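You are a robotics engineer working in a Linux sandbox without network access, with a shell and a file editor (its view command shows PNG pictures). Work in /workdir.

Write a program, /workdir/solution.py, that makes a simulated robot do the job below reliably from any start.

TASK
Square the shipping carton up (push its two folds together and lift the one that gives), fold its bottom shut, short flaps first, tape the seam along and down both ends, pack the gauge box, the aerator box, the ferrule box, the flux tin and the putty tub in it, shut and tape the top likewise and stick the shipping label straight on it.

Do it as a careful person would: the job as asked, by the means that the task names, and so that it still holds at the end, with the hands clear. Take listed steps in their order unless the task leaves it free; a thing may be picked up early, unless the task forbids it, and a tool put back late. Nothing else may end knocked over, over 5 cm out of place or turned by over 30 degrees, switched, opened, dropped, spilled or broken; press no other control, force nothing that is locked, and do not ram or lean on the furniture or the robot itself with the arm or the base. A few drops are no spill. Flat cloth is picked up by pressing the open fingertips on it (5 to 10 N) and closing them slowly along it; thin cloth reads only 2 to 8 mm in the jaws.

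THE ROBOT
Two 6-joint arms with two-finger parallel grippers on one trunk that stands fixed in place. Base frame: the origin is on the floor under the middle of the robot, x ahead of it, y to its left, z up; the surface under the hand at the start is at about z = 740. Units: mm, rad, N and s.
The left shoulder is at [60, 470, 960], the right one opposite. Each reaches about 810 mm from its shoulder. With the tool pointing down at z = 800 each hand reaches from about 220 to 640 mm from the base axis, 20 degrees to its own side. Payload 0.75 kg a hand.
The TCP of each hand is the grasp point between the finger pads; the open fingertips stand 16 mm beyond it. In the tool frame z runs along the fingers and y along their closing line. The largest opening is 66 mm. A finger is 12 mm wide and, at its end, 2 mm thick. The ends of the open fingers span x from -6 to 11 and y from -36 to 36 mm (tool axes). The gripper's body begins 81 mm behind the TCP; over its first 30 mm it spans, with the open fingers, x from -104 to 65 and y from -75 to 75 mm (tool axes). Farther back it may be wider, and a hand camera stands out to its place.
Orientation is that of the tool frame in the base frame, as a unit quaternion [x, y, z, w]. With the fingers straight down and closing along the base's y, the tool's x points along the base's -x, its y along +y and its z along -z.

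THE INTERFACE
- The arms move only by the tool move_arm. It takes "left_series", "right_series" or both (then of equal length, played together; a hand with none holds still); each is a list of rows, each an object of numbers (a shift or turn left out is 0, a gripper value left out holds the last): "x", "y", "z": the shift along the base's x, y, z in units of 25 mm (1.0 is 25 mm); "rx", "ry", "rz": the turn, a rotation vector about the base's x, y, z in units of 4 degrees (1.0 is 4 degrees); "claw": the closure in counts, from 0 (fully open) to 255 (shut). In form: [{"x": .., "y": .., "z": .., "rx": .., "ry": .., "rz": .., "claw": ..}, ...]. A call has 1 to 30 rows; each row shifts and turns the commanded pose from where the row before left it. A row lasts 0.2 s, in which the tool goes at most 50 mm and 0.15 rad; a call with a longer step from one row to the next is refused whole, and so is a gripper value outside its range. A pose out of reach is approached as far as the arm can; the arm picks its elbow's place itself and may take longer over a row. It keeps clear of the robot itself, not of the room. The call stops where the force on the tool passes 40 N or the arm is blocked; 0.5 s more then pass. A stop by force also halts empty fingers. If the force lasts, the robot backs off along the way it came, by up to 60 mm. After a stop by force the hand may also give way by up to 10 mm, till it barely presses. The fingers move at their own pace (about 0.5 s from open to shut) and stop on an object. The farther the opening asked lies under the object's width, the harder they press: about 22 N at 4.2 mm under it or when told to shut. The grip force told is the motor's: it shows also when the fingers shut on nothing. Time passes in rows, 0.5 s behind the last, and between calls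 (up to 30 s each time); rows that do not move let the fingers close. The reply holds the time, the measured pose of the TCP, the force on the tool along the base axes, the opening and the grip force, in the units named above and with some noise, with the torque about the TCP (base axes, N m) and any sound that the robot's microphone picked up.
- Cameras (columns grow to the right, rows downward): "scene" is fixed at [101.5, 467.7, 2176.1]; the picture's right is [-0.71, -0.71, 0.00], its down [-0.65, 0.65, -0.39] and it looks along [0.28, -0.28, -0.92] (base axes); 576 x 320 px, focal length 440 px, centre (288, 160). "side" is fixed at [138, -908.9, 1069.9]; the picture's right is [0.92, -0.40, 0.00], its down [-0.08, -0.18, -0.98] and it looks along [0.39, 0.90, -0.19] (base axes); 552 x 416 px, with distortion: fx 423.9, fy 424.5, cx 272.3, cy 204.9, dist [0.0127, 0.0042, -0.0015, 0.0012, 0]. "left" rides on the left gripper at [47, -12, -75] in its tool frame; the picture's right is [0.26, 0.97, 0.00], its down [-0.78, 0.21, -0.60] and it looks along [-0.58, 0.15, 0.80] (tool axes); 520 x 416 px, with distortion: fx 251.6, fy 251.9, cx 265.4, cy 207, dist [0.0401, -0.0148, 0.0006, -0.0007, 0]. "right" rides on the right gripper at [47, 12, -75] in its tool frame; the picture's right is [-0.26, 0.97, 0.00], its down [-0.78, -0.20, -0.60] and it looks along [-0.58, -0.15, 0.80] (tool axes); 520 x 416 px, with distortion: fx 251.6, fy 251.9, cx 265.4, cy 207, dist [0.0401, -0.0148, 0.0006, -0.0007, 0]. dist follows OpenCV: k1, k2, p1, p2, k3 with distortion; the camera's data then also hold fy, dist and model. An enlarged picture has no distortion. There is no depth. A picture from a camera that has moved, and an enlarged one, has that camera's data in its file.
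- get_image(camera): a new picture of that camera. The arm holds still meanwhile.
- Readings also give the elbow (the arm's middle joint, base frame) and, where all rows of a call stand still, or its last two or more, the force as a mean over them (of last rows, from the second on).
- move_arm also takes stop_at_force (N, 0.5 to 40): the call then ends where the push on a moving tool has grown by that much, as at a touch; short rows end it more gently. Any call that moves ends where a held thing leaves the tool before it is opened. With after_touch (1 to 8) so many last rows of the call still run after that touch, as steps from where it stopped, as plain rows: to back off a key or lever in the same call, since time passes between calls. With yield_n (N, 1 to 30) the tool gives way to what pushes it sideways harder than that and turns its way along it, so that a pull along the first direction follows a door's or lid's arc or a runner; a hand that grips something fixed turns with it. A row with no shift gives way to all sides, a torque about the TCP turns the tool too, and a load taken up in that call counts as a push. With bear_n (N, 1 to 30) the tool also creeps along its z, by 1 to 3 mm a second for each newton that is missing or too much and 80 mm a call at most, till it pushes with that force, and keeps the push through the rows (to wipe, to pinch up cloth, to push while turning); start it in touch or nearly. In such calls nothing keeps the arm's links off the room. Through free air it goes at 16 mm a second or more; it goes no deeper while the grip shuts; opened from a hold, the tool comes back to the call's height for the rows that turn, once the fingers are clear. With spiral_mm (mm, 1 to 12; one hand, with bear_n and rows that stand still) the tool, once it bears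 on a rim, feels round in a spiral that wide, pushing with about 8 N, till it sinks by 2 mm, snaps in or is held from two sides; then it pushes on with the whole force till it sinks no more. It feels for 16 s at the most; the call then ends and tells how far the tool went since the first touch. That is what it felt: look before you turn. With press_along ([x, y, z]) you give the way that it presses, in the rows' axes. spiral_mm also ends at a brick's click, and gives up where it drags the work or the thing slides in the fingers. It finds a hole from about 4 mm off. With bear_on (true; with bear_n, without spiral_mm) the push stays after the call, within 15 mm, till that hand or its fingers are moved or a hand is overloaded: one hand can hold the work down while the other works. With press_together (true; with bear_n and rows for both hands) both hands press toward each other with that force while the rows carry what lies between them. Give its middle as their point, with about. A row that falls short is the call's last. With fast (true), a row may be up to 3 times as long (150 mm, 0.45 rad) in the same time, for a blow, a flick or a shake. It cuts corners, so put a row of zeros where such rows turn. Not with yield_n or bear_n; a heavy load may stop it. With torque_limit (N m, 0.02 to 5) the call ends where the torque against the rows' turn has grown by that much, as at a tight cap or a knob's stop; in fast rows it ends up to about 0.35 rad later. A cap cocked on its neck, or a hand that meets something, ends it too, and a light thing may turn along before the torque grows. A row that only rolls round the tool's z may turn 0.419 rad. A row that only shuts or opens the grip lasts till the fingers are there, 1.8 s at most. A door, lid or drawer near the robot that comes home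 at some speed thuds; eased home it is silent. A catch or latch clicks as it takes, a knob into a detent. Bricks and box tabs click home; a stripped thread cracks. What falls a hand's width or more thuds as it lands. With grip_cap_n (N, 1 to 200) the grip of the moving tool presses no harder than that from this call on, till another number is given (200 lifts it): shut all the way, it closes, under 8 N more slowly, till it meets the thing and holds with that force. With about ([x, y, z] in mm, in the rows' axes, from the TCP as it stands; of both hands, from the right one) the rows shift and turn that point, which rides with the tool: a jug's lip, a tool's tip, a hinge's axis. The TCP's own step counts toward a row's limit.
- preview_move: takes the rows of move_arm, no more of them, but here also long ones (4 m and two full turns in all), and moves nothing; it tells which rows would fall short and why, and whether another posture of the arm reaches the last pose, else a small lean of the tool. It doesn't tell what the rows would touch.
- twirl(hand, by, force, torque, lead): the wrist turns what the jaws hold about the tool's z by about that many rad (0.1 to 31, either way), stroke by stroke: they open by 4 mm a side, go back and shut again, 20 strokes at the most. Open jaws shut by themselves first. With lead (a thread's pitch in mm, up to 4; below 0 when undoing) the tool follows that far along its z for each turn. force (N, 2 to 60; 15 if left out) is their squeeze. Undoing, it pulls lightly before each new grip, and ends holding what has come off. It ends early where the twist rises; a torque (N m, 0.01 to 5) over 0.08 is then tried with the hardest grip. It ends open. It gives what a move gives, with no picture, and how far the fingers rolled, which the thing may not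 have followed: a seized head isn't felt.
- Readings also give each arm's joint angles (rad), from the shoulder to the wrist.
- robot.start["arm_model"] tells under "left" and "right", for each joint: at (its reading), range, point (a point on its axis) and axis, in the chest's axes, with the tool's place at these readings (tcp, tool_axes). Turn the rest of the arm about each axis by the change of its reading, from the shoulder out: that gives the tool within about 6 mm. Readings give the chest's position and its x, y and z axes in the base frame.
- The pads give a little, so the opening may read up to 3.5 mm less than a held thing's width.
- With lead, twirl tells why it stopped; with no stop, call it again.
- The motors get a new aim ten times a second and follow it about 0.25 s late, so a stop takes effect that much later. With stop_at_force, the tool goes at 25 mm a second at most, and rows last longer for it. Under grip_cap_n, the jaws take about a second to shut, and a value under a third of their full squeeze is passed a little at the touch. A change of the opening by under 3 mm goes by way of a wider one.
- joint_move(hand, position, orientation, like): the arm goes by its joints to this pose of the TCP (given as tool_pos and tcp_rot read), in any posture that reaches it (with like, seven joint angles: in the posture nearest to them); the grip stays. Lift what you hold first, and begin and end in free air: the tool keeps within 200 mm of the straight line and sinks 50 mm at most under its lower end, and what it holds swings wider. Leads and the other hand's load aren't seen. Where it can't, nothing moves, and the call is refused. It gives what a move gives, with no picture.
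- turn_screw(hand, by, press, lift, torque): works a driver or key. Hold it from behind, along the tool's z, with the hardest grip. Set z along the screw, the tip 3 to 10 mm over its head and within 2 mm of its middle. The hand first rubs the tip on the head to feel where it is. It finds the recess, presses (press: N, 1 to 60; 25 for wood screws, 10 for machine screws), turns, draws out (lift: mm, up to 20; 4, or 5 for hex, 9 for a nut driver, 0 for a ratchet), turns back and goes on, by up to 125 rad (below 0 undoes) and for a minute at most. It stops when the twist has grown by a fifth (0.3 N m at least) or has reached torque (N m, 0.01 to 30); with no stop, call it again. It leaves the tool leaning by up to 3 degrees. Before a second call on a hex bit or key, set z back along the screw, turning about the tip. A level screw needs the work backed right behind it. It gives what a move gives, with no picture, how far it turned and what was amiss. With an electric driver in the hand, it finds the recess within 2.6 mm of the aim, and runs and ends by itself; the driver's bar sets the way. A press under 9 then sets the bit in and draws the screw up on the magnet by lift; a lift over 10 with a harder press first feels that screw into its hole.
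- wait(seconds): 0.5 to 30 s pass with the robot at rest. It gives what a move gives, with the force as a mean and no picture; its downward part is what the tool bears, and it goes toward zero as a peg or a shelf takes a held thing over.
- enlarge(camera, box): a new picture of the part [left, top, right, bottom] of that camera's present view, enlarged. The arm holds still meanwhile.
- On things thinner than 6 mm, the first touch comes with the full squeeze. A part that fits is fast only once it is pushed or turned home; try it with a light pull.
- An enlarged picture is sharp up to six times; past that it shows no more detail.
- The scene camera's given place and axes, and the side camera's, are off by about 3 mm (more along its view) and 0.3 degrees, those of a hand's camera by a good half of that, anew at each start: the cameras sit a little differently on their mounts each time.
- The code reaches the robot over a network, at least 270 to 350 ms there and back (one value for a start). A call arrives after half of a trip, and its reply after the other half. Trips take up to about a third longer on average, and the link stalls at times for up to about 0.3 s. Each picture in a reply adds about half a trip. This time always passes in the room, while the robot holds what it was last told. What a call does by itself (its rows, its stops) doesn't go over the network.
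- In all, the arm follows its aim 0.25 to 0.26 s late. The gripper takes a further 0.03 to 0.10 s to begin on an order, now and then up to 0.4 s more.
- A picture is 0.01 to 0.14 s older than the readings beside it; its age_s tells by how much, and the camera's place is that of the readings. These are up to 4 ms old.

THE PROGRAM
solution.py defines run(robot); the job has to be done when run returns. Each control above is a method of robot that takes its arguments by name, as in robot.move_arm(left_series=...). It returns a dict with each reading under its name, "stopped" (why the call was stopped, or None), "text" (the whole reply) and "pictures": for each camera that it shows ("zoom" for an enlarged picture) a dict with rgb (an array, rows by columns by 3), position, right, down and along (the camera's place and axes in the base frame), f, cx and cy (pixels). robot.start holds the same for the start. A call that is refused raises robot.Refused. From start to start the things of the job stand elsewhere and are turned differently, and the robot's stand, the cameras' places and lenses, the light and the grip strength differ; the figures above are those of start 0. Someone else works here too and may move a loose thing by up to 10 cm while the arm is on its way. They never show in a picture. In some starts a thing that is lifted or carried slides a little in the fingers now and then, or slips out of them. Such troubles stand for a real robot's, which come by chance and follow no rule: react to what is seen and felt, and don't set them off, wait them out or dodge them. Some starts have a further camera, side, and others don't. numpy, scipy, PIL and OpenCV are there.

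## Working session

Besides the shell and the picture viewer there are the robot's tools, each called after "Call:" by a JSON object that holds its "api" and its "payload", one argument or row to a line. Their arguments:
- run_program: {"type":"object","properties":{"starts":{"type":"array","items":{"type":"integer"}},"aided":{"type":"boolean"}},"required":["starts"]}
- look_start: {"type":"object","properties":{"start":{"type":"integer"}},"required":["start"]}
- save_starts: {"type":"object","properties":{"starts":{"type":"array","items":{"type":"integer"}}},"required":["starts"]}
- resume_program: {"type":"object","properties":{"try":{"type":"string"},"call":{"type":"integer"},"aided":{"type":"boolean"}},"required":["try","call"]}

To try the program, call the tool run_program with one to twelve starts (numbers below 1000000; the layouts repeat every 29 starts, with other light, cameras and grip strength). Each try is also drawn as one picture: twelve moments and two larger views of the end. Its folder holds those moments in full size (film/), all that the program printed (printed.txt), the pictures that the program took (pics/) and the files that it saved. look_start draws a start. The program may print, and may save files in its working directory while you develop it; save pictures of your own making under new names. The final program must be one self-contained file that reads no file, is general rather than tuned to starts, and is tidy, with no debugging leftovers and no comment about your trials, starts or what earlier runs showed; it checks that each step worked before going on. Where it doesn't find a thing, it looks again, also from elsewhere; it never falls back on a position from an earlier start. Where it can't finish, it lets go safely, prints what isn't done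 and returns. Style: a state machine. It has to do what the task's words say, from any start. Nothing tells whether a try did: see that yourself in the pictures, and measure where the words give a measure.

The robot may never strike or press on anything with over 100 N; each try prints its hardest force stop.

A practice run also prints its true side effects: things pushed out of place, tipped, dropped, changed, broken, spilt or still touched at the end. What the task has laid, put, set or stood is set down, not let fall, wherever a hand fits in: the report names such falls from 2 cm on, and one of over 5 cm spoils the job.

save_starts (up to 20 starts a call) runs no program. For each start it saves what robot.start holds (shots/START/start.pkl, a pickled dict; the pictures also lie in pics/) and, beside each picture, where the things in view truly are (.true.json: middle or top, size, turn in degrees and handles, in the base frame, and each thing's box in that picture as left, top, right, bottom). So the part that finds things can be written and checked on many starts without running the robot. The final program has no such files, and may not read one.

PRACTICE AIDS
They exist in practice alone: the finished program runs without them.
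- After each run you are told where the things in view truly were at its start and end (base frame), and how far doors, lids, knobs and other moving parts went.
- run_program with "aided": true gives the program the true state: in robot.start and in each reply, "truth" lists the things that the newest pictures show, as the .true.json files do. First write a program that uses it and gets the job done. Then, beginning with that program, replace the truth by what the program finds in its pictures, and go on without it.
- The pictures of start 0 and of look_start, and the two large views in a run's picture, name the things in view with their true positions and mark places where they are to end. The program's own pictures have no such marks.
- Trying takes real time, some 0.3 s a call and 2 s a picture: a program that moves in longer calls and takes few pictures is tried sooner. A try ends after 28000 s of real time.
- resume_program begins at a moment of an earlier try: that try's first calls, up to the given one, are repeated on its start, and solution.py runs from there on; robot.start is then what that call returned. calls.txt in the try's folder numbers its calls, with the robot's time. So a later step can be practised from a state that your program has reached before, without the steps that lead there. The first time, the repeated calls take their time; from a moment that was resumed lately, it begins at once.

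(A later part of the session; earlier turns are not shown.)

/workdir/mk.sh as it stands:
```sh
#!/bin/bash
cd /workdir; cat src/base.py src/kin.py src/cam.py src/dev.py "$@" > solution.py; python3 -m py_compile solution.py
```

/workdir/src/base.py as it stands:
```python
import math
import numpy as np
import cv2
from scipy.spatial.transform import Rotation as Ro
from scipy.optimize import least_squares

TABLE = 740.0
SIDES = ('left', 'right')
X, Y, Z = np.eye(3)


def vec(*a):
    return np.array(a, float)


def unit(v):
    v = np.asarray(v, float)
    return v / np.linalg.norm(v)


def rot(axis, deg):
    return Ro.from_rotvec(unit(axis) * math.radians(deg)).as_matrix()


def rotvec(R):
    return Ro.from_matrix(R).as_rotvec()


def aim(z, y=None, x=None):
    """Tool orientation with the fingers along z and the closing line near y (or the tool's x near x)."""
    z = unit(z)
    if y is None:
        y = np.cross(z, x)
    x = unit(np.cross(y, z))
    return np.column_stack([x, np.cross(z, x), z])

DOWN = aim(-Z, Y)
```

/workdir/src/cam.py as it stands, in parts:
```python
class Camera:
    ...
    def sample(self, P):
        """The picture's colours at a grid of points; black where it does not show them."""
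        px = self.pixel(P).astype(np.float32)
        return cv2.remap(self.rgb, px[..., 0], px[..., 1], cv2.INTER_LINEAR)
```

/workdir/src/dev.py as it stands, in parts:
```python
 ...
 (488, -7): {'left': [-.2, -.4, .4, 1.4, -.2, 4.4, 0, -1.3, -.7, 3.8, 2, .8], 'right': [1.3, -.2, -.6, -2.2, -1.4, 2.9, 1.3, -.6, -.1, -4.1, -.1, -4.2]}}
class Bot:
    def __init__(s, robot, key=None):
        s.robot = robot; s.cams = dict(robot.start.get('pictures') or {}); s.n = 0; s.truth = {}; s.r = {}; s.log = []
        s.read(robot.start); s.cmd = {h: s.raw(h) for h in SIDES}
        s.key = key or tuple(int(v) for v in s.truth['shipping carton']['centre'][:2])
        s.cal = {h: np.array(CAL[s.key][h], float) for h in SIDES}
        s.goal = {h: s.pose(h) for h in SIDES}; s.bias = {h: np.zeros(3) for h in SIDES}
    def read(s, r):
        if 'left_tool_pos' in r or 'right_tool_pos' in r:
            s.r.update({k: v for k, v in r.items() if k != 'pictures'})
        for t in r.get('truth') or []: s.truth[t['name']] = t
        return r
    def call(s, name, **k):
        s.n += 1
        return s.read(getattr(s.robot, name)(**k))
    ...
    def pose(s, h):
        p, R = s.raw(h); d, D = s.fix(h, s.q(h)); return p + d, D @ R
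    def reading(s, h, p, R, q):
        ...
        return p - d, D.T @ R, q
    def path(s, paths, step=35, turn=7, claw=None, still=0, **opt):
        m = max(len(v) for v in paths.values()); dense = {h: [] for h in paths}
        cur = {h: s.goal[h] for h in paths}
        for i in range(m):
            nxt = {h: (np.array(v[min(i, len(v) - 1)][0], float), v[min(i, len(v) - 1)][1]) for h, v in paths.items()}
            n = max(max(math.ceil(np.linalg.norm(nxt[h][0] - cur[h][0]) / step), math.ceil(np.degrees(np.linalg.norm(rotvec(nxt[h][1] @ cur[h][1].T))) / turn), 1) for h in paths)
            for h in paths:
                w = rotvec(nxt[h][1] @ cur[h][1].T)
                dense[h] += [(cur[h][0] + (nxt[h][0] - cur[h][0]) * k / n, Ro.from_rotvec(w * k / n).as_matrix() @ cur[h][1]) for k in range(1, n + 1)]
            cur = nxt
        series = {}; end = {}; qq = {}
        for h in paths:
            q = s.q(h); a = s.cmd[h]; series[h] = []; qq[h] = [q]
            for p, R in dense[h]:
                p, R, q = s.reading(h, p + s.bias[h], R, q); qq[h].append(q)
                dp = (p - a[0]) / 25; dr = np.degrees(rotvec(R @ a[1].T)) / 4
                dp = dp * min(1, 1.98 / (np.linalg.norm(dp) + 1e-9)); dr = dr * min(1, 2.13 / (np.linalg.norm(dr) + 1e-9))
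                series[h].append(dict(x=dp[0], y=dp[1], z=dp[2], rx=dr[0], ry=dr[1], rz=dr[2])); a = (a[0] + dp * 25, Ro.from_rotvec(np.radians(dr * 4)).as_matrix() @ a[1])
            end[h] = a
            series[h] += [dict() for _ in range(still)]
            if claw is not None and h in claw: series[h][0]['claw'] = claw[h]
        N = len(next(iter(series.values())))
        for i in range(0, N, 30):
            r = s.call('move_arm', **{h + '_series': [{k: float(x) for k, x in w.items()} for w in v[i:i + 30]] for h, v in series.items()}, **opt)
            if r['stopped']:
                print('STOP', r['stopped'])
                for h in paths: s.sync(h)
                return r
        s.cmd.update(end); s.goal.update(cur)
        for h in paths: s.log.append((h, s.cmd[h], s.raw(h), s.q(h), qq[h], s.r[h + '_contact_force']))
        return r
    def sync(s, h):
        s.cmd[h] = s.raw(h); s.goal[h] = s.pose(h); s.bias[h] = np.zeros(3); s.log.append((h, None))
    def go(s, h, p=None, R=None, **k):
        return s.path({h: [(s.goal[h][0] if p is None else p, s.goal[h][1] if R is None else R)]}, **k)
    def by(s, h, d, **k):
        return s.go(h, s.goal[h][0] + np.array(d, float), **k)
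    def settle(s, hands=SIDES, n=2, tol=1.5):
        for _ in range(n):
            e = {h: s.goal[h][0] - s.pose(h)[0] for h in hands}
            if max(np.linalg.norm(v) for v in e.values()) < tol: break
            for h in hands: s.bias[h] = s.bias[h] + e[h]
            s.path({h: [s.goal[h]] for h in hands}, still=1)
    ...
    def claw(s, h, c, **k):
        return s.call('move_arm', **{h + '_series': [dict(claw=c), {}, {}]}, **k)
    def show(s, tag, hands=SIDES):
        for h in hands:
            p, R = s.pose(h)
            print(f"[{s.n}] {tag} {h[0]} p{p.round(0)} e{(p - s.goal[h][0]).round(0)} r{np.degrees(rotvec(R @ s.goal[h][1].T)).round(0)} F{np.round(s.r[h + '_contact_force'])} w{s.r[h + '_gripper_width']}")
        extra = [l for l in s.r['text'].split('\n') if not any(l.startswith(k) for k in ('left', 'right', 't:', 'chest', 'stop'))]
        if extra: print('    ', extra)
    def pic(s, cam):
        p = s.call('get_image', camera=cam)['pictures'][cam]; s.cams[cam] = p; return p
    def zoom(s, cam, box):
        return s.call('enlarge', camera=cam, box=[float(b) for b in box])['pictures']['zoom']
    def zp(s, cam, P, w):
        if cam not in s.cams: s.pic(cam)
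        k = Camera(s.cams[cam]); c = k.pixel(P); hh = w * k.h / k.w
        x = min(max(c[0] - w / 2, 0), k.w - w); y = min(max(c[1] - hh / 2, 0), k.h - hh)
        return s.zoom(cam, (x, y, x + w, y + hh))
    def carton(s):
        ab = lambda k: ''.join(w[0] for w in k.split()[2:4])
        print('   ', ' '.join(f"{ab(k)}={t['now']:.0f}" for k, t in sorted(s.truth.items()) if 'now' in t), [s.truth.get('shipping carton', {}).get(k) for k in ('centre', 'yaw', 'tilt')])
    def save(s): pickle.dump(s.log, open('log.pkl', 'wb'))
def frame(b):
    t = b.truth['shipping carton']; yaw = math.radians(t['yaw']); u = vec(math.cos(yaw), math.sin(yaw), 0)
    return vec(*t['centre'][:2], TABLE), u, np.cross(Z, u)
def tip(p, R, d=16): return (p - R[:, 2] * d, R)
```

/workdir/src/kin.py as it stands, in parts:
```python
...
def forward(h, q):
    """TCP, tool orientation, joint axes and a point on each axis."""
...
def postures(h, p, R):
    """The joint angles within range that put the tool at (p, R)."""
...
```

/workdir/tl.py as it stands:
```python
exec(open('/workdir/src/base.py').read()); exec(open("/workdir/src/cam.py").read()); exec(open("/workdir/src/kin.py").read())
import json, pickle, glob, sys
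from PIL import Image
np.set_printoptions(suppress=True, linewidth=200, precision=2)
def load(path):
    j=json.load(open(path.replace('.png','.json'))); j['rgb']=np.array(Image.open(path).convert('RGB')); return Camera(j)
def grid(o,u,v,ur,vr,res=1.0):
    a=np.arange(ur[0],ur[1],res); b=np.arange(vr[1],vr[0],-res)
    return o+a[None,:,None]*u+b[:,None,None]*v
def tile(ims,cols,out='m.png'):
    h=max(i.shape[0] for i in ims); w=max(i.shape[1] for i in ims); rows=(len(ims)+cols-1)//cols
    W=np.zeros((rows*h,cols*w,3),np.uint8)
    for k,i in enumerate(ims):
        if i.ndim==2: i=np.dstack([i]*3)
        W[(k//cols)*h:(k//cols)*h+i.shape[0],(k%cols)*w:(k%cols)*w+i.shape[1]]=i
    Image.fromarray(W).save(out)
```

View /workdir/m.png

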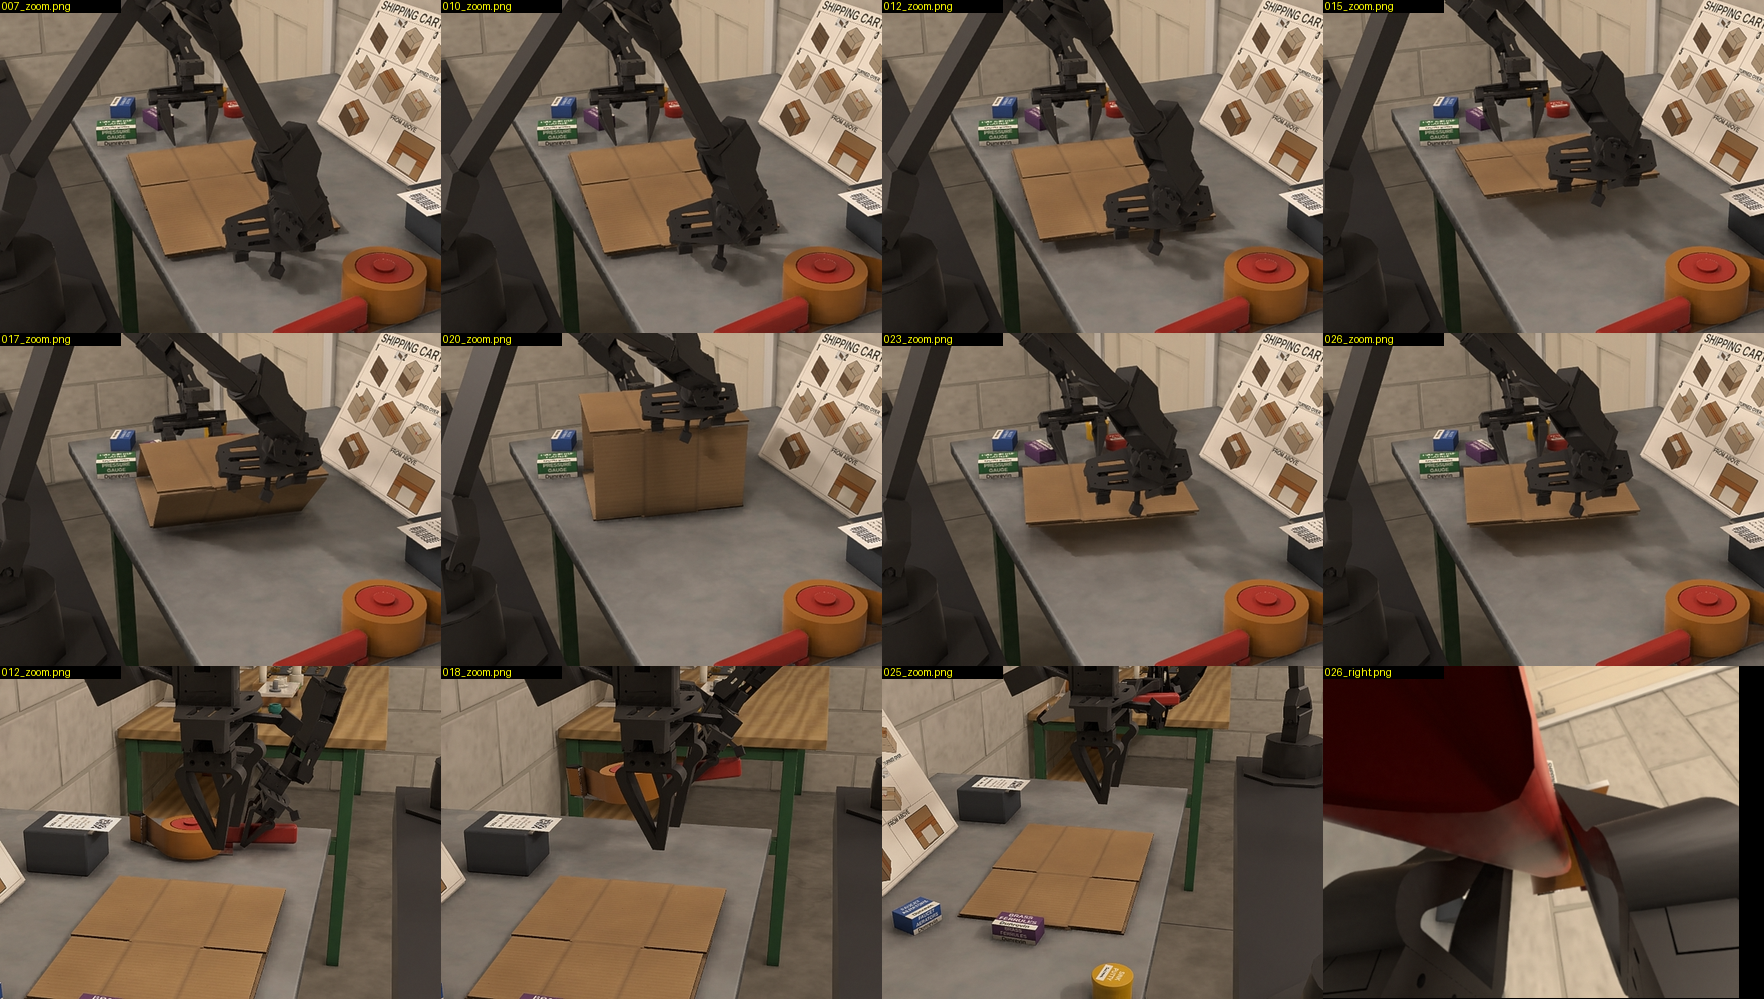

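```bash
cd /workdir; cat > t3.py <<'E'
from tl import *
fs=sorted(glob.glob('runs/009_start15/pics/*zoom.png'))
P=vec(400,-399.8,900.3); ims=[]
for f,a in zip(fs,(vec(-.86,.5,0),vec(-.86,.51,0),vec(-.86,.5,0))):
    cam=load(f); res=.45; ur=(-130,130); vr=(-30,210)
    im=cam.sample(grid(P,a,Z,ur,vr,res)).copy(); im=np.clip(im*1.8,0,255).astype(np.uint8)
    for x in range(-120,130,20):
        cv2.putText(im,str(x),(int((x-ur[0])/res)-8,12),0,0.4,(0,255,0))
        for y in range(-20,210,20):
            cv2.circle(im,(int((x-ur[0])/res),int((vr[1]-y)/res)),1,(0,255,0),-1); cv2.putText(im,str(y),(2,int((vr[1]-y)/res)+4),0,0.4,(0,255,0))
    ims.append(im)
tile(ims,3)
log=pickle.load(open('runs/009_start15/log.pkl','rb'))
def grav(h,q):
    P,R,A,O=forward(h,q); el=O[2]; w=O[3]
    ms=[(0.8,(O[0]+el)/2,1),(0.9,(el+w)/2,2),(0.9,w+R[:,2]*90,5)]
    return np.array([sum(m*A[i]@np.cross(c-O[i],-Z)*9.81e-3 for m,c,j in ms if j>=i) for i in range(6)])
for h in SIDES:
    E=[];D=[];G=[]
    for l in log[8:]:
        if l[0]!=h or l[1] is None: continue
        _,cmd,raw,q,qq,F=l
        qs=postures(h,*cmd)
        if not qs: continue
        qc=min(qs,key=lambda k:abs(k-q).sum()); qq=np.array(qq)
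        st=np.zeros(6)
        for k in qq[1:]-qq[:-1]: st=np.clip(st+np.degrees(k),-1,1)
        E.append(np.degrees(q-qc)); D.append(st); G.append(grav(h,q))
    E,D,G=map(np.array,(E,D,G))
    for j in range(6):
        A=np.column_stack([D[:,j],G[:,j],np.ones(len(E))]); x=np.linalg.lstsq(A,E[:,j],rcond=None)[0]
        print(h,j,x,'std %.2f -> %.2f'%(E[:,j].std(),(A@x-E[:,j]).std()),'g %.1f..%.1f'%(G[:,j].min(),G[:,j].max()))
E
python3 t3.py
```

```text
left 0 [-0.24  0.   -0.15] std 0.39 -> 0.30 g 0.0..0.0
left 1 [-0.6   0.17 -0.89] std 0.65 -> 0.37 g 2.3..8.0
left 2 [-0.53 -0.76  3.25] std 0.66 -> 0.36 g 3.2..4.3
left 3 [-0.24 -0.51  0.18] std 0.40 -> 0.36 g -0.5..0.1
left 4 [-0.22  0.01 -0.  ] std 0.39 -> 0.33 g -0.3..0.4
left 5 [-0.25 -0.    0.03] std 0.54 -> 0.48 g -0.0..0.0
right 0 [-0.26  0.   -0.35] std 0.34 -> 0.24 g 0.0..0.0
right 1 [-0.49  0.17 -1.35] std 0.60 -> 0.46 g 3.2..8.4
right 2 [-0.47 -0.35  1.31] std 0.83 -> 0.68 g 3.0..4.1
right 3 [-0.3   0.29  0.9 ] std 0.50 -> 0.39 g -0.6..0.1
right 4 [-0.17  0.03  0.49] std 0.55 -> 0.52 g -0.4..0.4
right 5 [-0.44  0.    0.12] std 0.70 -> 0.54 g -0.0..0.0
```

View /workdir/m.png

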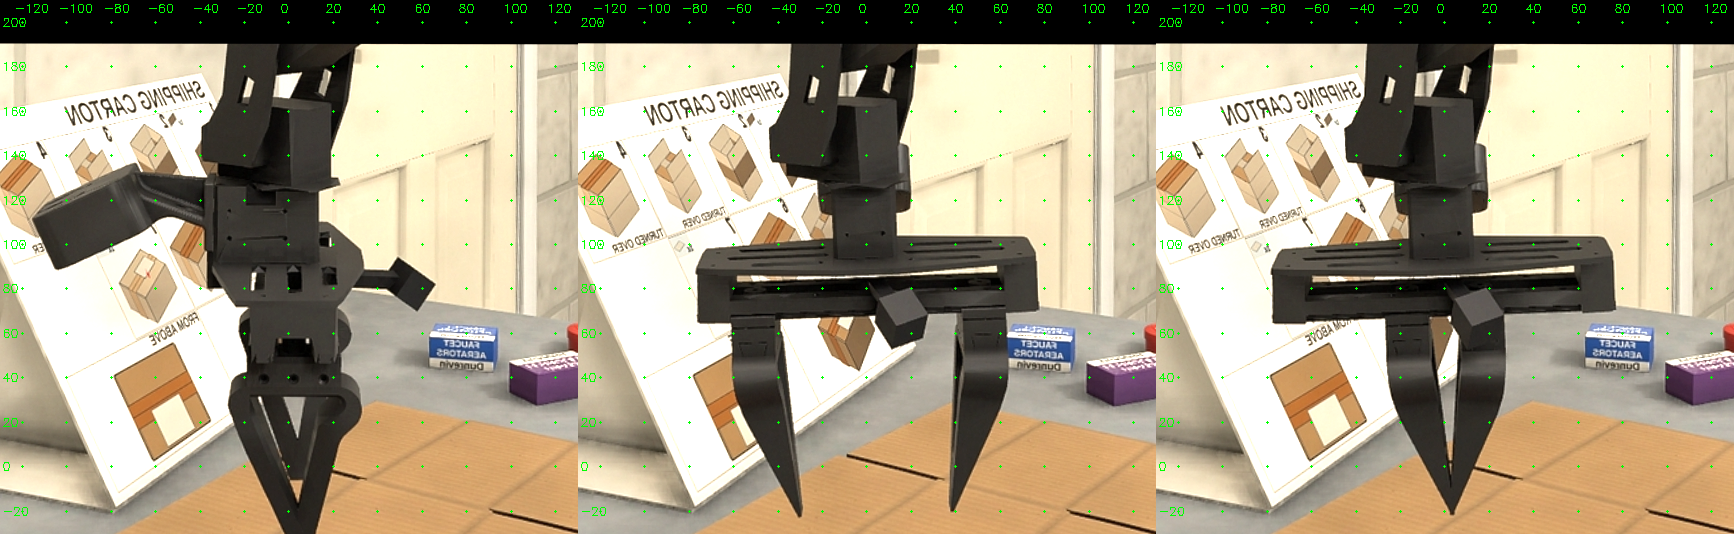

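```bash
cd /workdir
python3 - <<'E'
s=open('src/dev.py').read()
s=s.replace("class Bot:","LAG = np.radians([.25, .55, .5, .27, .2, .3]); STIFF = vec(125, 265, 227, 30, 37, 10) * 1000\nclass Bot:")
s=s.replace("s.bias = {h: np.zeros(3) for h in SIDES}\n","s.bias = {h: np.zeros(3) for h in SIDES}; s.play = {h: np.zeros(6) for h in SIDES}; s.push = {h: np.zeros(3) for h in SIDES}; s.qd = {h: s.q(h) for h in SIDES}; s.point = {h: vec(0, 0, 16) for h in SIDES}\n",1)
i=s.index("    def path("); j=s.index("        N = len(next")
s=s[:i]+'''    def path(s, paths, step=35, turn=7, claw=None, still=0, **opt):
        """waypoints (p, R) or (p, R, push)"""
        m = max(len(v) for v in paths.values()); dense = {h: [] for h in paths}
        cur = {h: s.goal[h] + (s.push[h],) for h in paths}
        for i in range(m):
            nxt = {}
            for h, v in paths.items():
                w = v[min(i, len(v) - 1)]; nxt[h] = (np.array(w[0], float), w[1], np.array(w[2], float) if len(w) > 2 else np.zeros(3))
            n = max(max(math.ceil((np.linalg.norm(nxt[h][0] - cur[h][0]) + 1.5 * np.linalg.norm(nxt[h][2] - cur[h][2])) / step), math.ceil(np.degrees(np.linalg.norm(rotvec(nxt[h][1] @ cur[h][1].T))) / turn), 1) for h in paths)
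            for h in paths:
                a, b = cur[h], nxt[h]; w = rotvec(b[1] @ a[1].T); pt = s.point[h]
                for k in range(1, n + 1):
                    t = k / n; R = Ro.from_rotvec(w * t).as_matrix() @ a[1]
                    dense[h].append(((a[0] + a[1] @ pt) * (1 - t) + (b[0] + b[1] @ pt) * t - R @ pt, R, a[2] * (1 - t) + b[2] * t))
            cur = nxt
        series = {}; end = {}; qq = {}
        for h in paths:
            q = s.qd[h]; a = s.cmd[h]; series[h] = []; qq[h] = [q]
            for p, R, F in dense[h]:
                at = p + R @ s.point[h]
                p, R, q2 = s.reading(h, p + s.bias[h], R, q); s.play[h] = np.clip(s.play[h] + (q2 - q) / math.radians(.4), -1, 1); q = q2; qq[h].append(q)
                p0, R0, A, O = forward(h, q); p1, R1 = forward(h, q + LAG * s.play[h] + np.cross(A, at - O) @ F / STIFF)[:2]
                p = p + p1 - p0; R = R1 @ R0.T @ R
                dp = (p - a[0]) / 25; dr = np.degrees(rotvec(R @ a[1].T)) / 4
                dp = dp * min(1, 1.98 / (np.linalg.norm(dp) + 1e-9)); dr = dr * min(1, 2.13 / (np.linalg.norm(dr) + 1e-9))
                series[h].append(dict(x=dp[0], y=dp[1], z=dp[2], rx=dr[0], ry=dr[1], rz=dr[2])); a = (a[0] + dp * 25, Ro.from_rotvec(np.radians(dr * 4)).as_matrix() @ a[1])
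            end[h] = a; s.qd[h] = q
            series[h] += [dict() for _ in range(still)]
            if claw is not None and h in claw: series[h][0]['claw'] = claw[h]
'''+s[j:]
s=s.replace("s.cmd.update(end); s.goal.update(cur)","s.cmd.update(end)\n        for h in paths: s.goal[h] = cur[h][:2]; s.push[h] = cur[h][2]")
s=s.replace("qq[h], s.r[h + '_contact_force']))","qq[h], s.r[h + '_contact_force'], s.r[h + '_torque']))")
s=s.replace("s.bias[h] = np.zeros(3); s.log.append((h, None))","s.bias[h] = np.zeros(3); s.push[h] = np.zeros(3); s.play[h] = np.zeros(6); s.qd[h] = s.q(h); s.log.append((h, None))")
s=s.replace("def tip(p, R, d=16): return (p - R[:, 2] * d, R)","def tip(p, R, F=(0, 0, 0), d=16): return (p - R[:, 2] * d, R, np.array(F, float))\nsin = lambda a: math.sin(math.radians(a)); cos = lambda a: math.cos(math.radians(a))")
s=s.replace("def go(s, h, p=None, R=None, **k):\n        return s.path({h: [(s.goal[h][0] if p is None else p, s.goal[h][1] if R is None else R)]}, **k)","def go(s, h, p=None, R=None, F=(0, 0, 0), **k):\n        return s.path({h: [(s.goal[h][0] if p is None else p, s.goal[h][1] if R is None else R, F)]}, **k)")
s=s.replace("""F{np.round(s.r[h + '_contact_force'])} w""","""F{np.round(s.r[h + '_contact_force'])} T{np.round(s.r[h + '_torque'], 1)} w""")
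open('src/dev.py','w').write(s)
E
cat > exp/e5.py <<'E'
def square(b, overs):
    o, u, v = frame(b); look = lambda: (b.zp('side', o + 45 * u + 70 * Z, 330), b.carton())
    RL = aim(-Z * sin(55) + u * cos(55), x=-u)
    def cradle(th, shift=0, F=(0, 0, 0), back=0):
        be = np.interp(th, [0, 60, 90, 150], [45, 45, 58, 75]); R = aim(-Z * sin(be) - u * cos(be), x=-v)
        fold = o + (120 + shift) * u + 2 * Z + 170 * (u * cos(th) + Z * sin(th)); a = max(th, be)
        low = fold - np.interp(th, [2, 20, 150], [6, 14, 12]) * (u * cos(a) + Z * sin(a)) + 2 * (u * sin(a) - Z * cos(a))
        return tip(low + 12 * (-u * sin(be) + Z * cos(be)) - back * R[:, 2] + 2.5 * v, R, F)
    stop = lambda shift, F=(0, 0, 0), up=0: tip(o + (shift - 127) * u + (6 + up) * Z, RL, F)
    p, R, _ = cradle(2); p = p + 6 * u
    b.path({'left': [stop(-8, up=150)], 'right': [(p + 150 * Z, R)]}, claw={'right': 160})
    b.path({'left': [stop(-8, up=20)], 'right': [(p + 20 * Z, R)]}); b.settle(); b.show('above')
    b.path({'left': [stop(-8)], 'right': [(p, R)]}, step=8, still=1); b.show('down'); look()
    b.path({'left': [stop(0, 8 * u)], 'right': [cradle(2, F=-8 * u)]}, step=5, still=1); b.show('push'); look()
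    for f, th in ((14, 8), (20, 10), (26, 12)):
        b.path({'left': [stop(0, f * u)], 'right': [cradle(th, F=-f * u - f * .05 * Z)]}, step=5, still=1); b.show(f'push{f}'); look()
        if b.truth['shipping carton left wall']['now'] > 6: break
    diag = lambda th, f: -f * unit((240 + 170 * cos(th)) * u + 170 * sin(th) * Z)
    for ths in ((20, 30, 40), (50, 60, 70)):
        b.path({'left': [stop(t - 10, 6 * u) for t in ths], 'right': [cradle(t, t - 10, diag(t, 7)) for t in ths]}, step=10, still=1); b.show(f'arc{ths[-1]}'); look()
    b.go('right', *cradle(74, 60, -4 * u - 9 * Z), step=5)
    b.path({'left': [stop(20, up=30), stop(-120, up=230)]}); b.show('alone'); look()
    last = 74
    for over in overs:
        b.path({'right': [cradle(t, 60, -8 * (u * cos(t) + Z * sin(t)) - 2 * (u * sin(t) - Z * cos(t))) for t in np.linspace(last, over, 9)[1:]]}, step=12, still=1); b.show(f'over{over}', ['right']); look()
        last = over - 65
        b.path({'right': [cradle(t, 60, -6 * (u * cos(t) + Z * sin(t))) for t in np.linspace(over, last, 7)[1:]]}, step=12, still=1); b.show('back', ['right'])
        b.go('right', *cradle(last, 60, back=50), step=8); look()
        if over != overs[-1]:
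            last = b.truth['shipping carton left wall']['now']; b.go('right', *cradle(last, 60, back=15)); b.go('right', *cradle(last, 60, -5 * Z), step=5)
    b.call('wait', seconds=20); look()
def gun(b):
    h = 'right'; o, cu, cv = frame(b)
    b.go(h, vec(330, -470, 1000), DOWN); b.pic('right'); t = b.truth['red tape gun']
    H = np.array(t['handles'][0]); g = vec(cos(10), sin(10), 0); G0 = np.column_stack([g, np.cross(Z, g), Z])
    R = aim(-Z * sin(80) + g * cos(80), x=-g); P = H + 45 * g - 2 * Z
    b.go(h, P - R[:, 2] * 70, R); b.settle([h]); b.go(h, P, step=10); b.settle([h]); b.claw(h, 255); b.show('shut', [h]); p0, R0 = b.pose(h)
    b.by(h, (0, 0, 120), step=10, still=3); b.pic('right'); t = b.truth['red tape gun']; print(t)
    p1, R1 = b.pose(h); G = rot(Z, t['yaw']) @ rot(Y, t['tilt']); roller = R1.T @ (np.array(t['centre']) + G @ vec(141.5, -50.5, 0) - p1); Gt = R1.T @ G
    print(roller, Gt); b.point[h] = roller
    def at(c, n, w, phi, F=(0, 0, 0)):
        gu = rot(w, -phi) @ n; R = np.column_stack([gu, np.cross(w, gu), w]) @ Gt.T
        return (c - R @ roller, R, F)
    RL = aim(-Z * sin(60) + cu * cos(60), x=-cu)
    b.go('left', *tip(o + 60 * Z, RL)); b.go('left', *tip(o + 18 * Z, RL, -15 * Z), step=8)
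    w = cu; c0 = o + 170 * cu + 110 * cv + (13.7 + 12) * Z; t = -cv
    look = lambda c, wd=200: (b.zp('side', c + 30 * Z, wd), print('   ', {k: v for k, v in b.truth.items() if 'tape' in k}))
    b.path({h: [at(vec(540, -300, 900), -Z, w, -45), at(c0 + 20 * Z, -Z, w, -20)]}, step=25, turn=5); b.settle([h]); b.show('above', [h]); look(c0, 400); b.pic('right')
    b.go(h, *at(c0, -Z, w, -20, -6 * Z), step=4, still=2); b.show('press', [h]); look(c0)
    for d in (20, 60, 120, 180):
        b.go(h, *at(c0 + d * t, -Z, w, -20, -6 * Z), step=6, still=2); b.show(f'roll{d}', [h])
        if d in (60, 180): look(c0 + d * t / 2, 260)
    c = c0 + 180 * t
    b.go(h, *at(c + 30 * Z + 30 * t, -Z, w, -20), step=6, still=2); b.show('lift', [h]); look(c)
    for phi in (20, 50, 70):
        b.go(h, *at(c + 50 * Z + 30 * t + phi * .3 * t, -Z, w, phi), step=6, turn=3, still=2); b.show(f'phi{phi}', [h]); look(c)
    b.go(h, *at(c + 110 * Z + 50 * t, -Z, w, 70), step=6, still=2); b.show('away', [h]); look(c, 300); b.zp('scene', c, 200)
def run(robot):
    b = Bot(robot)
    try:
        if b.key == (465, 8): square(b, (130, 150))
        else: gun(b)
    finally: b.save()
E
./mk.sh exp/e5.py
```

```text
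(no output)
```

Call:
{"api": "run_program", "payload": {
  "starts": [18,15],
  "aided": true
}}

```text
start 18: the program ran to its end; ended at 90 s after 36 calls; force stops 0; side effects: none; picture: runs/010_start18/film.png
truly, at the start (base frame, mm): shipping carton middle [465.0, 8.0, 742.0], turned -96.0 degrees; gauge box middle [347.0, 232.0, 758.0], turned -14.0 degrees; shipping carton inside top [420.0, 13.0, 828.0], turned -96.0 degrees; aerator box middle [398.0, 384.0, 755.0], turned -115.0 degrees; ferrule box middle [450.0, 286.0, 754.0], turned 101.0 degrees; flux tin middle [625.0, 279.0, 752.0], turned -6.0 degrees; putty tub middle [608.0, 358.0, 759.0], turned -124.0 degrees; shipping label middle [695.0, -375.0, 815.0], turned -90.0 degrees; shipping carton back bottom flap middle [353.0, -151.0, 752.0], turned to 0.0 degrees (shut 90.0, open 0.0); shipping carton right bottom flap middle [353.0, -186.0, 745.0], turned to -0.0 degrees (shut 90.0, open 0.0); shipping carton front bottom flap middle [371.0, 18.0, 742.0], turned to 0.0 degrees (shut 90.0, open 0.0); shipping carton left bottom flap middle [379.0, 53.0, 749.0], turned to 0.0 degrees (shut 90.0, open 0.0); shipping carton back wall middle [446.0, -161.0, 752.0], turned to 178.0 degrees (shut 90.0, open 0.0); shipping carton right wall middle [442.0, -196.0, 745.0], turned to 2.0 degrees (shut 90.0, open 0.0); shipping carton left wall middle [468.0, 43.0, 749.0], turned to 2.0 degrees (shut 90.0, open 0.0); shipping carton back top flap middle [539.0, -171.0, 752.0], turned to 0.0 degrees (shut 90.0, open 0.0)
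truly, at the end (base frame, mm): shipping carton middle [488.0, 115.0, 742.0], turned -96.0 degrees; gauge box middle [336.0, 289.0, 758.0], turned 42.0 degrees; shipping carton inside top [444.0, 120.0, 829.0], turned -96.0 degrees; aerator box middle [398.0, 384.0, 755.0], turned -115.0 degrees; ferrule box middle [461.0, 322.0, 754.0], turned 90.0 degrees; flux tin middle [627.0, 291.0, 752.0], turned -4.0 degrees; putty tub middle [608.0, 358.0, 759.0], turned -124.0 degrees; shipping label middle [695.0, -375.0, 815.0], turned -90.0 degrees; shipping carton right wall middle [466.0, -89.0, 745.0], turned to 2.0 degrees (shut 90.0, open 0.0); shipping carton right bottom flap middle [377.0, -79.0, 745.0], turned to -0.1 degrees (shut 90.0, open 0.0); shipping carton back wall middle [470.0, -54.0, 752.0], turned to 178.0 degrees (shut 90.0, open 0.0); shipping carton right top flap middle [556.0, -98.0, 745.0], turned to -0.1 degrees (shut 90.0, open 0.0); shipping carton left wall middle [492.0, 150.0, 749.0], turned to 2.0 degrees (shut 90.0, open 0.0); shipping carton back bottom flap middle [377.0, -44.0, 751.0], turned to 0.5 degrees (shut 90.0, open 0.0); shipping carton back top flap middle [563.0, -64.0, 751.0], turned to 0.4 degrees (shut 90.0, open 0.0); shipping carton left bottom flap middle [402.0, 160.0, 748.0], turned to 0.4 degrees (shut 90.0, open 0.0)
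truly, parts that move: shipping carton back bottom flap turns from 90 (shut) to 0 (open) degrees: 0 at the start, 0 to 0.5 on the way, 0.5 at the end; shipping carton right bottom flap turns from 90 (shut) to 0 (open) degrees: -0 at the start, -0.1 to -0 on the way, -0.1 at the end; shipping carton front bottom flap turns from 90 (shut) to 0 (open) degrees: 0 at the start, 0 to 0 on the way, -0 at the end; shipping carton left bottom flap turns from 90 (shut) to 0 (open) degrees: 0 at the start, 0 to 0.4 on the way, 0.4 at the end; shipping carton back wall turns from 90 (shut) to 0 (open) degrees: 178 at the start, 178 to 178 on the way, 178 at the end; shipping carton right wall turns from 90 (shut) to 0 (open) degrees: 2 at the start, 2 to 2 on the way, 2 at the end; shipping carton left wall turns from 90 (shut) to 0 (open) degrees: 2 at the start, 2 to 2 on the way, 2 at the end; shipping carton back top flap turns from 90 (shut) to 0 (open) degrees: 0 at the start, 0 to 0.4 on the way, 0.4 at the end
w66.4
[11] push20 r p[ 431. -262.  788.] e[-6. 13.  5.] r[4. 1. 1.] F[  0. -10.  -6.] T[ 0.  -0.2 -0.1] w26.3
    bb=0 bt=0 bw=178 fb=0 lb=0 lt=0 lw=2 rb=-0 rt=-0 rw=2 [[462.0, 6.0, 752.0], -98.0, 5]
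[13] push26 l p[458.  98. 775.] e[-22. -45.  16.] r[-5.  5.  1.] F[-1.  5.  4.] T[ 0.2 -0.3  0.1] w66.4
[13] push26 r p[ 427. -248.  799.] e[-11.  26.  10.] r[5. 2. 2.] F[ 3. -6. -6.] T[ 0.1 -0.1 -0.2] w26.5
    bb=0 bt=0 bw=178 fb=0 lb=-0 lt=-0 lw=2 rb=-0 rt=-0 rw=2 [[460.0, 15.0, 756.0], -99.0, 7]
STOP stopped in row 7 (right hand): the held thing left the tool; the commanded pose is now the measured one
[15] arc40 l p[463.  98. 775.] e[0. 0. 0.] r[0. 0. 0.] F[ 3. -2.  1.] T[0.1 0.  0. ] w66.4
[15] arc40 r p[ 427. -258.  811.] e[0. 0. 0.] r[0. 0. 0.] F[-2. -1.  3.] T[0.  0.1 0. ] w25.1
    bb=0 bt=0 bw=178 fb=0 lb=-0 lt=-0 lw=2 rb=-0 rt=-0 rw=2 [[464.0, 15.0, 757.0], -99.0, 7]
[17] arc70 l p[483.  83. 782.] e[10. -1. 23.] r[-2.  0.  2.] F[-8. 15. 20.] T[ 0.2  0.9 -0.5] w66.4
[17] arc70 r p[ 443. -230.  898.] e[  1.  -2. -10.] r[-0.  1. -0.] F[ 1. -5. -6.] T[0.2 0.  0. ] w25.8
    bb=0 bt=0 bw=178 fb=0 lb=-0 lt=-0 lw=2 rb=-0 rt=-0 rw=2 [[485.0, 3.0, 788.0], -98.0, 23]
[20] alone l p[494. 261. 988.] e[ 2. -2. -1.] r[0. 1. 0.] F[-1. -0. -4.] T[-0.1 -0.1  0. ] w66.4
[20] alone r p[ 439. -215.  901.] e[ -5.   2. -12.] r[-1.  1.  1.] F[-3. -2. -0.] T[ 0.4 -0.1 -0. ] w27.0
    bb=0 bt=0 bw=178 fb=0 ft=0 lb=-0 lt=-0 lw=2 rb=-0 rt=-0 rw=2 [[473.0, 17.0, 789.0], -96.0, 23]
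[22] over130 r p[464. -82. 866.] e[  5. -15. -17.] r[-2.  1. -0.] F[-7. -9.  4.] T[ 1.4 -0.2  0. ] w43.9
    bb=0 bt=0 bw=178 fb=0 ft=0 lb=0 lt=-0 lw=2 rb=-0 rt=-0 rw=2 [[504.0, 165.0, 776.0], -97.0, 17]
STOP stopped in row 10 (right hand): the held thing left the tool; the commanded pose is now the measured one
[24] back r p[ 447. -152.  896.] e[0. 0. 0.] r[0. 0. 0.] F[-7. -5. -1.] T[ 0.1 -0.1 -0. ] w26.9
    bb=0 bt=0 bw=178 fb=0 ft=0 lb=0 lt=0 lw=2 rb=-0 rt=-0 rw=2 [[488.0, 115.0, 742.0], -96.0, 0]
[30] over150 r p[464. -47. 821.] e[  1. -18. -21.] r[-4.  1. -0.] F[-11. -10.   1.] T[ 0.1 -0.   0.1] w24.9
    bb=0 bt=0 bw=178 fb=-0 ft=0 lb=0 lt=0 lw=2 rb=-0 rt=-0 rw=2 [[488.0, 115.0, 742.0], -96.0, 0]
[32] back r p[ 444. -184.  906.] e[ -4.   2. -12.] r[-1.  1.  0.] F[ 8.  5. -3.] T[-0.1 -0.1 -0.1] w24.9
    bb=0 bt=0 bw=178 fb=-0 ft=0 lb=0 lt=0 lw=2 rb=-0 rt=-0 rw=2 [[488.0, 115.0, 742.0], -96.0, 0]
    bb=0 bt=0 bw=178 fb=-0 ft=0 lb=0 lt=0 lw=2 rb=-0 rt=-0 rw=2 [[488.0, 115.0, 742.0], -96.0, 0]

start 15: the program ran to its end; ended at 72 s after 37 calls; force stops 0; side effects: sold carton left is still touched; sold gun is still touched; picture: runs/010_start15/film.png
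truly, at the start (base frame, mm): shipping carton middle [488.0, -7.0, 742.0], turned -87.0 degrees; gauge box middle [335.0, 358.0, 758.0], turned 168.0 degrees; shipping carton inside top [443.0, -10.0, 828.0], turned -87.0 degrees; aerator box middle [601.0, 275.0, 755.0], turned -17.0 degrees; ferrule box middle [498.0, 234.0, 754.0], turned 122.0 degrees; flux tin middle [503.0, 367.0, 752.0], turned -37.0 degrees; putty tub middle [379.0, 246.0, 759.0], turned 8.0 degrees; shipping label middle [698.0, -391.0, 815.0], turned -83.0 degrees; shipping carton front bottom flap middle [394.0, -12.0, 742.0], turned to 0.0 degrees (shut 90.0, open 0.0); shipping carton left bottom flap middle [396.0, 23.0, 749.0], turned to 0.0 degrees (shut 90.0, open 0.0); shipping carton back bottom flap middle [402.0, -182.0, 752.0], turned to 0.0 degrees (shut 90.0, open 0.0); shipping carton left wall middle [486.0, 28.0, 749.0], turned to 2.0 degrees (shut 90.0, open 0.0); shipping carton right bottom flap middle [408.0, -217.0, 745.0], turned to -0.0 degrees (shut 90.0, open 0.0); shipping carton back wall middle [496.0, -177.0, 752.0], turned to 178.0 degrees (shut 90.0, open 0.0); shipping carton right wall middle [498.0, -212.0, 745.0], turned to 2.0 degrees (shut 90.0, open 0.0); shipping carton left top flap middle [576.0, 32.0, 749.0], turned to 0.0 degrees (shut 90.0, open 0.0)
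truly, at the end (base frame, mm): shipping carton middle [494.0, -13.0, 742.0], turned -88.0 degrees; gauge box middle [335.0, 358.0, 758.0], turned 168.0 degrees; shipping carton inside top [450.0, -15.0, 828.0], turned -88.0 degrees; aerator box middle [601.0, 275.0, 755.0], turned -17.0 degrees; ferrule box middle [498.0, 234.0, 754.0], turned 122.0 degrees; flux tin middle [503.0, 367.0, 752.0], turned -37.0 degrees; putty tub middle [379.0, 246.0, 759.0], turned 8.0 degrees; shipping label middle [698.0, -391.0, 815.0], turned -83.0 degrees; shipping carton left wall middle [493.0, 22.0, 748.0], turned to 2.0 degrees (shut 90.0, open 0.0); shipping carton left bottom flap middle [403.0, 18.0, 748.0], turned to 0.0 degrees (shut 90.0, open 0.0); red tape gun middle [517.0, -180.0, 908.0], turned -175.0 degrees; shipping carton front bottom flap middle [400.0, -17.0, 742.0], turned to 0.0 degrees (shut 90.0, open 0.0); shipping carton left top flap middle [583.0, 25.0, 748.0], turned to 0.0 degrees (shut 90.0, open 0.0); shipping carton front top flap middle [588.0, -9.0, 742.0], turned to 0.1 degrees (shut 90.0, open 0.0); shipping carton back wall middle [501.0, -183.0, 752.0], turned to 178.0 degrees (shut 90.0, open 0.0); shipping carton back bottom flap middle [407.0, -187.0, 751.0], turned to 0.4 degrees (shut 90.0, open 0.0)
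truly, parts that move: shipping carton front bottom flap turns from 90 (shut) to 0 (open) degrees: 0 at the start, 0 to 0 on the way, 0 at the end; shipping carton left bottom flap turns from 90 (shut) to 0 (open) degrees: 0 at the start, 0 to 0 on the way, 0 at the end; shipping carton back bottom flap turns from 90 (shut) to 0 (open) degrees: 0 at the start, 0 to 0.4 on the way, 0.4 at the end; shipping carton left wall turns from 90 (shut) to 0 (open) degrees: 2 at the start, 2 to 2 on the way, 2 at the end; shipping carton right bottom flap turns from 90 (shut) to 0 (open) degrees: -0 at the start, -0 to -0 on the way, -0 at the end; shipping carton back wall turns from 90 (shut) to 0 (open) degrees: 178 at the start, 178 to 178 on the way, 178 at the end; shipping carton right wall turns from 90 (shut) to 0 (open) degrees: 2 at the start, 2 to 2 on the way, 2 at the end; shipping carton left top flap turns from 90 (shut) to 0 (open) degrees: 0 at the start, 0 to 0 on the way, 0 at the end
1] w21.7
    {'red tape gun': {'name': 'red tape gun', 'centre': [517.0, -182.0, 896.0], 'size': [307.0, 125.0, 58.0], 'yaw': -174.0, 'tilt': 86, 'foot_top_z': [737.0, 1054.0], 'handles': [[565.0, -175.0, 977.0]]}}
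UNREACH right [ 559.05 -170.2   929.15] [0.23 1.12 0.38 1.08 1.89 2.31]
UNREACH right [ 561.31 -170.09  923.97] [0.23 1.12 0.38 1.08 1.89 2.31]
UNREACH right [ 563.43 -169.97  918.71] [0.23 1.12 0.38 1.08 1.89 2.31]
UNREACH right [ 565.39 -169.87  913.38] [0.23 1.12 0.38 1.08 1.89 2.31]
UNREACH right [ 567.2  -169.78  907.98] [0.23 1.12 0.38 1.08 1.89 2.31]
UNREACH right [ 568.84 -169.69  902.52] [0.23 1.12 0.38 1.08 1.89 2.31]
UNREACH right [ 570.33 -169.61  897.  ] [0.23 1.12 0.38 1.08 1.89 2.31]
UNREACH right [ 571.66 -169.54  891.42] [0.23 1.12 0.38 1.08 1.89 2.31]
UNREACH right [ 572.82 -169.48  885.78] [0.23 1.12 0.38 1.08 1.89 2.31]
UNREACH right [ 573.82 -169.43  880.11] [0.23 1.12 0.38 1.08 1.89 2.31]
UNREACH right [ 574.66 -169.39  874.39] [0.23 1.12 0.38 1.08 1.89 2.31]
UNREACH right [ 575.33 -169.35  868.63] [0.23 1.12 0.38 1.08 1.89 2.31]
[33] phi70 r p[ 542. -171.  943.] e[-32.   1.  90.] r[ -1. -27.   1.] F[ 3.  2. -6.] T[ 0.1 -0.1  0. ] w21.7
    {'red tape gun': {'name': 'red tape gun', 'centre': [512.0, -183.0, 883.0], 'size': [307.0, 125.0, 58.0], 'yaw': -173.0, 'tilt': 86, 'foot_top_z': [727.0, 1040.0], 'handles': [[563.0, -175.0, 963.0]]}}
UNREACH right [ 575.42 -169.35  874.09] [0.23 1.12 0.38 1.08 1.89 2.31]
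UNREACH right [ 575.51 -169.34  879.54] [0.23 1.12 0.38 1.08 1.89 2.31]
UNREACH right [ 575.6  -169.34  885.  ] [0.23 1.12 0.38 1.08 1.89 2.31]
UNREACH right [ 575.69 -169.33  890.45] [0.23 1.12 0.38 1.08 1.89 2.31]
UNREACH right [ 575.78 -169.33  895.91] [0.23 1.12 0.38 1.08 1.89 2.31]
UNREACH right [ 575.87 -169.32  901.36] [0.23 1.12 0.38 1.08 1.89 2.31]
UNREACH right [ 575.96 -169.32  906.82] [0.23 1.12 0.38 1.08 1.89 2.31]
UNREACH right [ 576.05 -169.31  912.27] [0.23 1.12 0.38 1.08 1.89 2.31]
UNREACH right [ 576.14 -169.31  917.73] [0.23 1.12 0.38 1.08 1.89 2.31]
UNREACH right [ 576.23 -169.3   923.18] [0.23 1.12 0.38 1.08 1.89 2.31]
UNREACH right [ 576.32 -169.3   928.63] [0.23 1.12 0.38 1.08 1.89 2.31]
[35] away r p[ 541. -171.  966.] e[-34.   1.  53.] r[ -1. -28.  -0.] F[-5.  0. -2.] T[-0.  -0.4 -0.1] w21.7
    {'red tape gun': {'name': 'red tape gun', 'centre': [514.0, -181.0, 902.0], 'size': [307.0, 125.0, 58.0], 'yaw': -174.0, 'tilt': 86, 'foot_top_z': [747.0, 1058.0], 'handles': [[566.0, -174.0, 981.0]]}}
```

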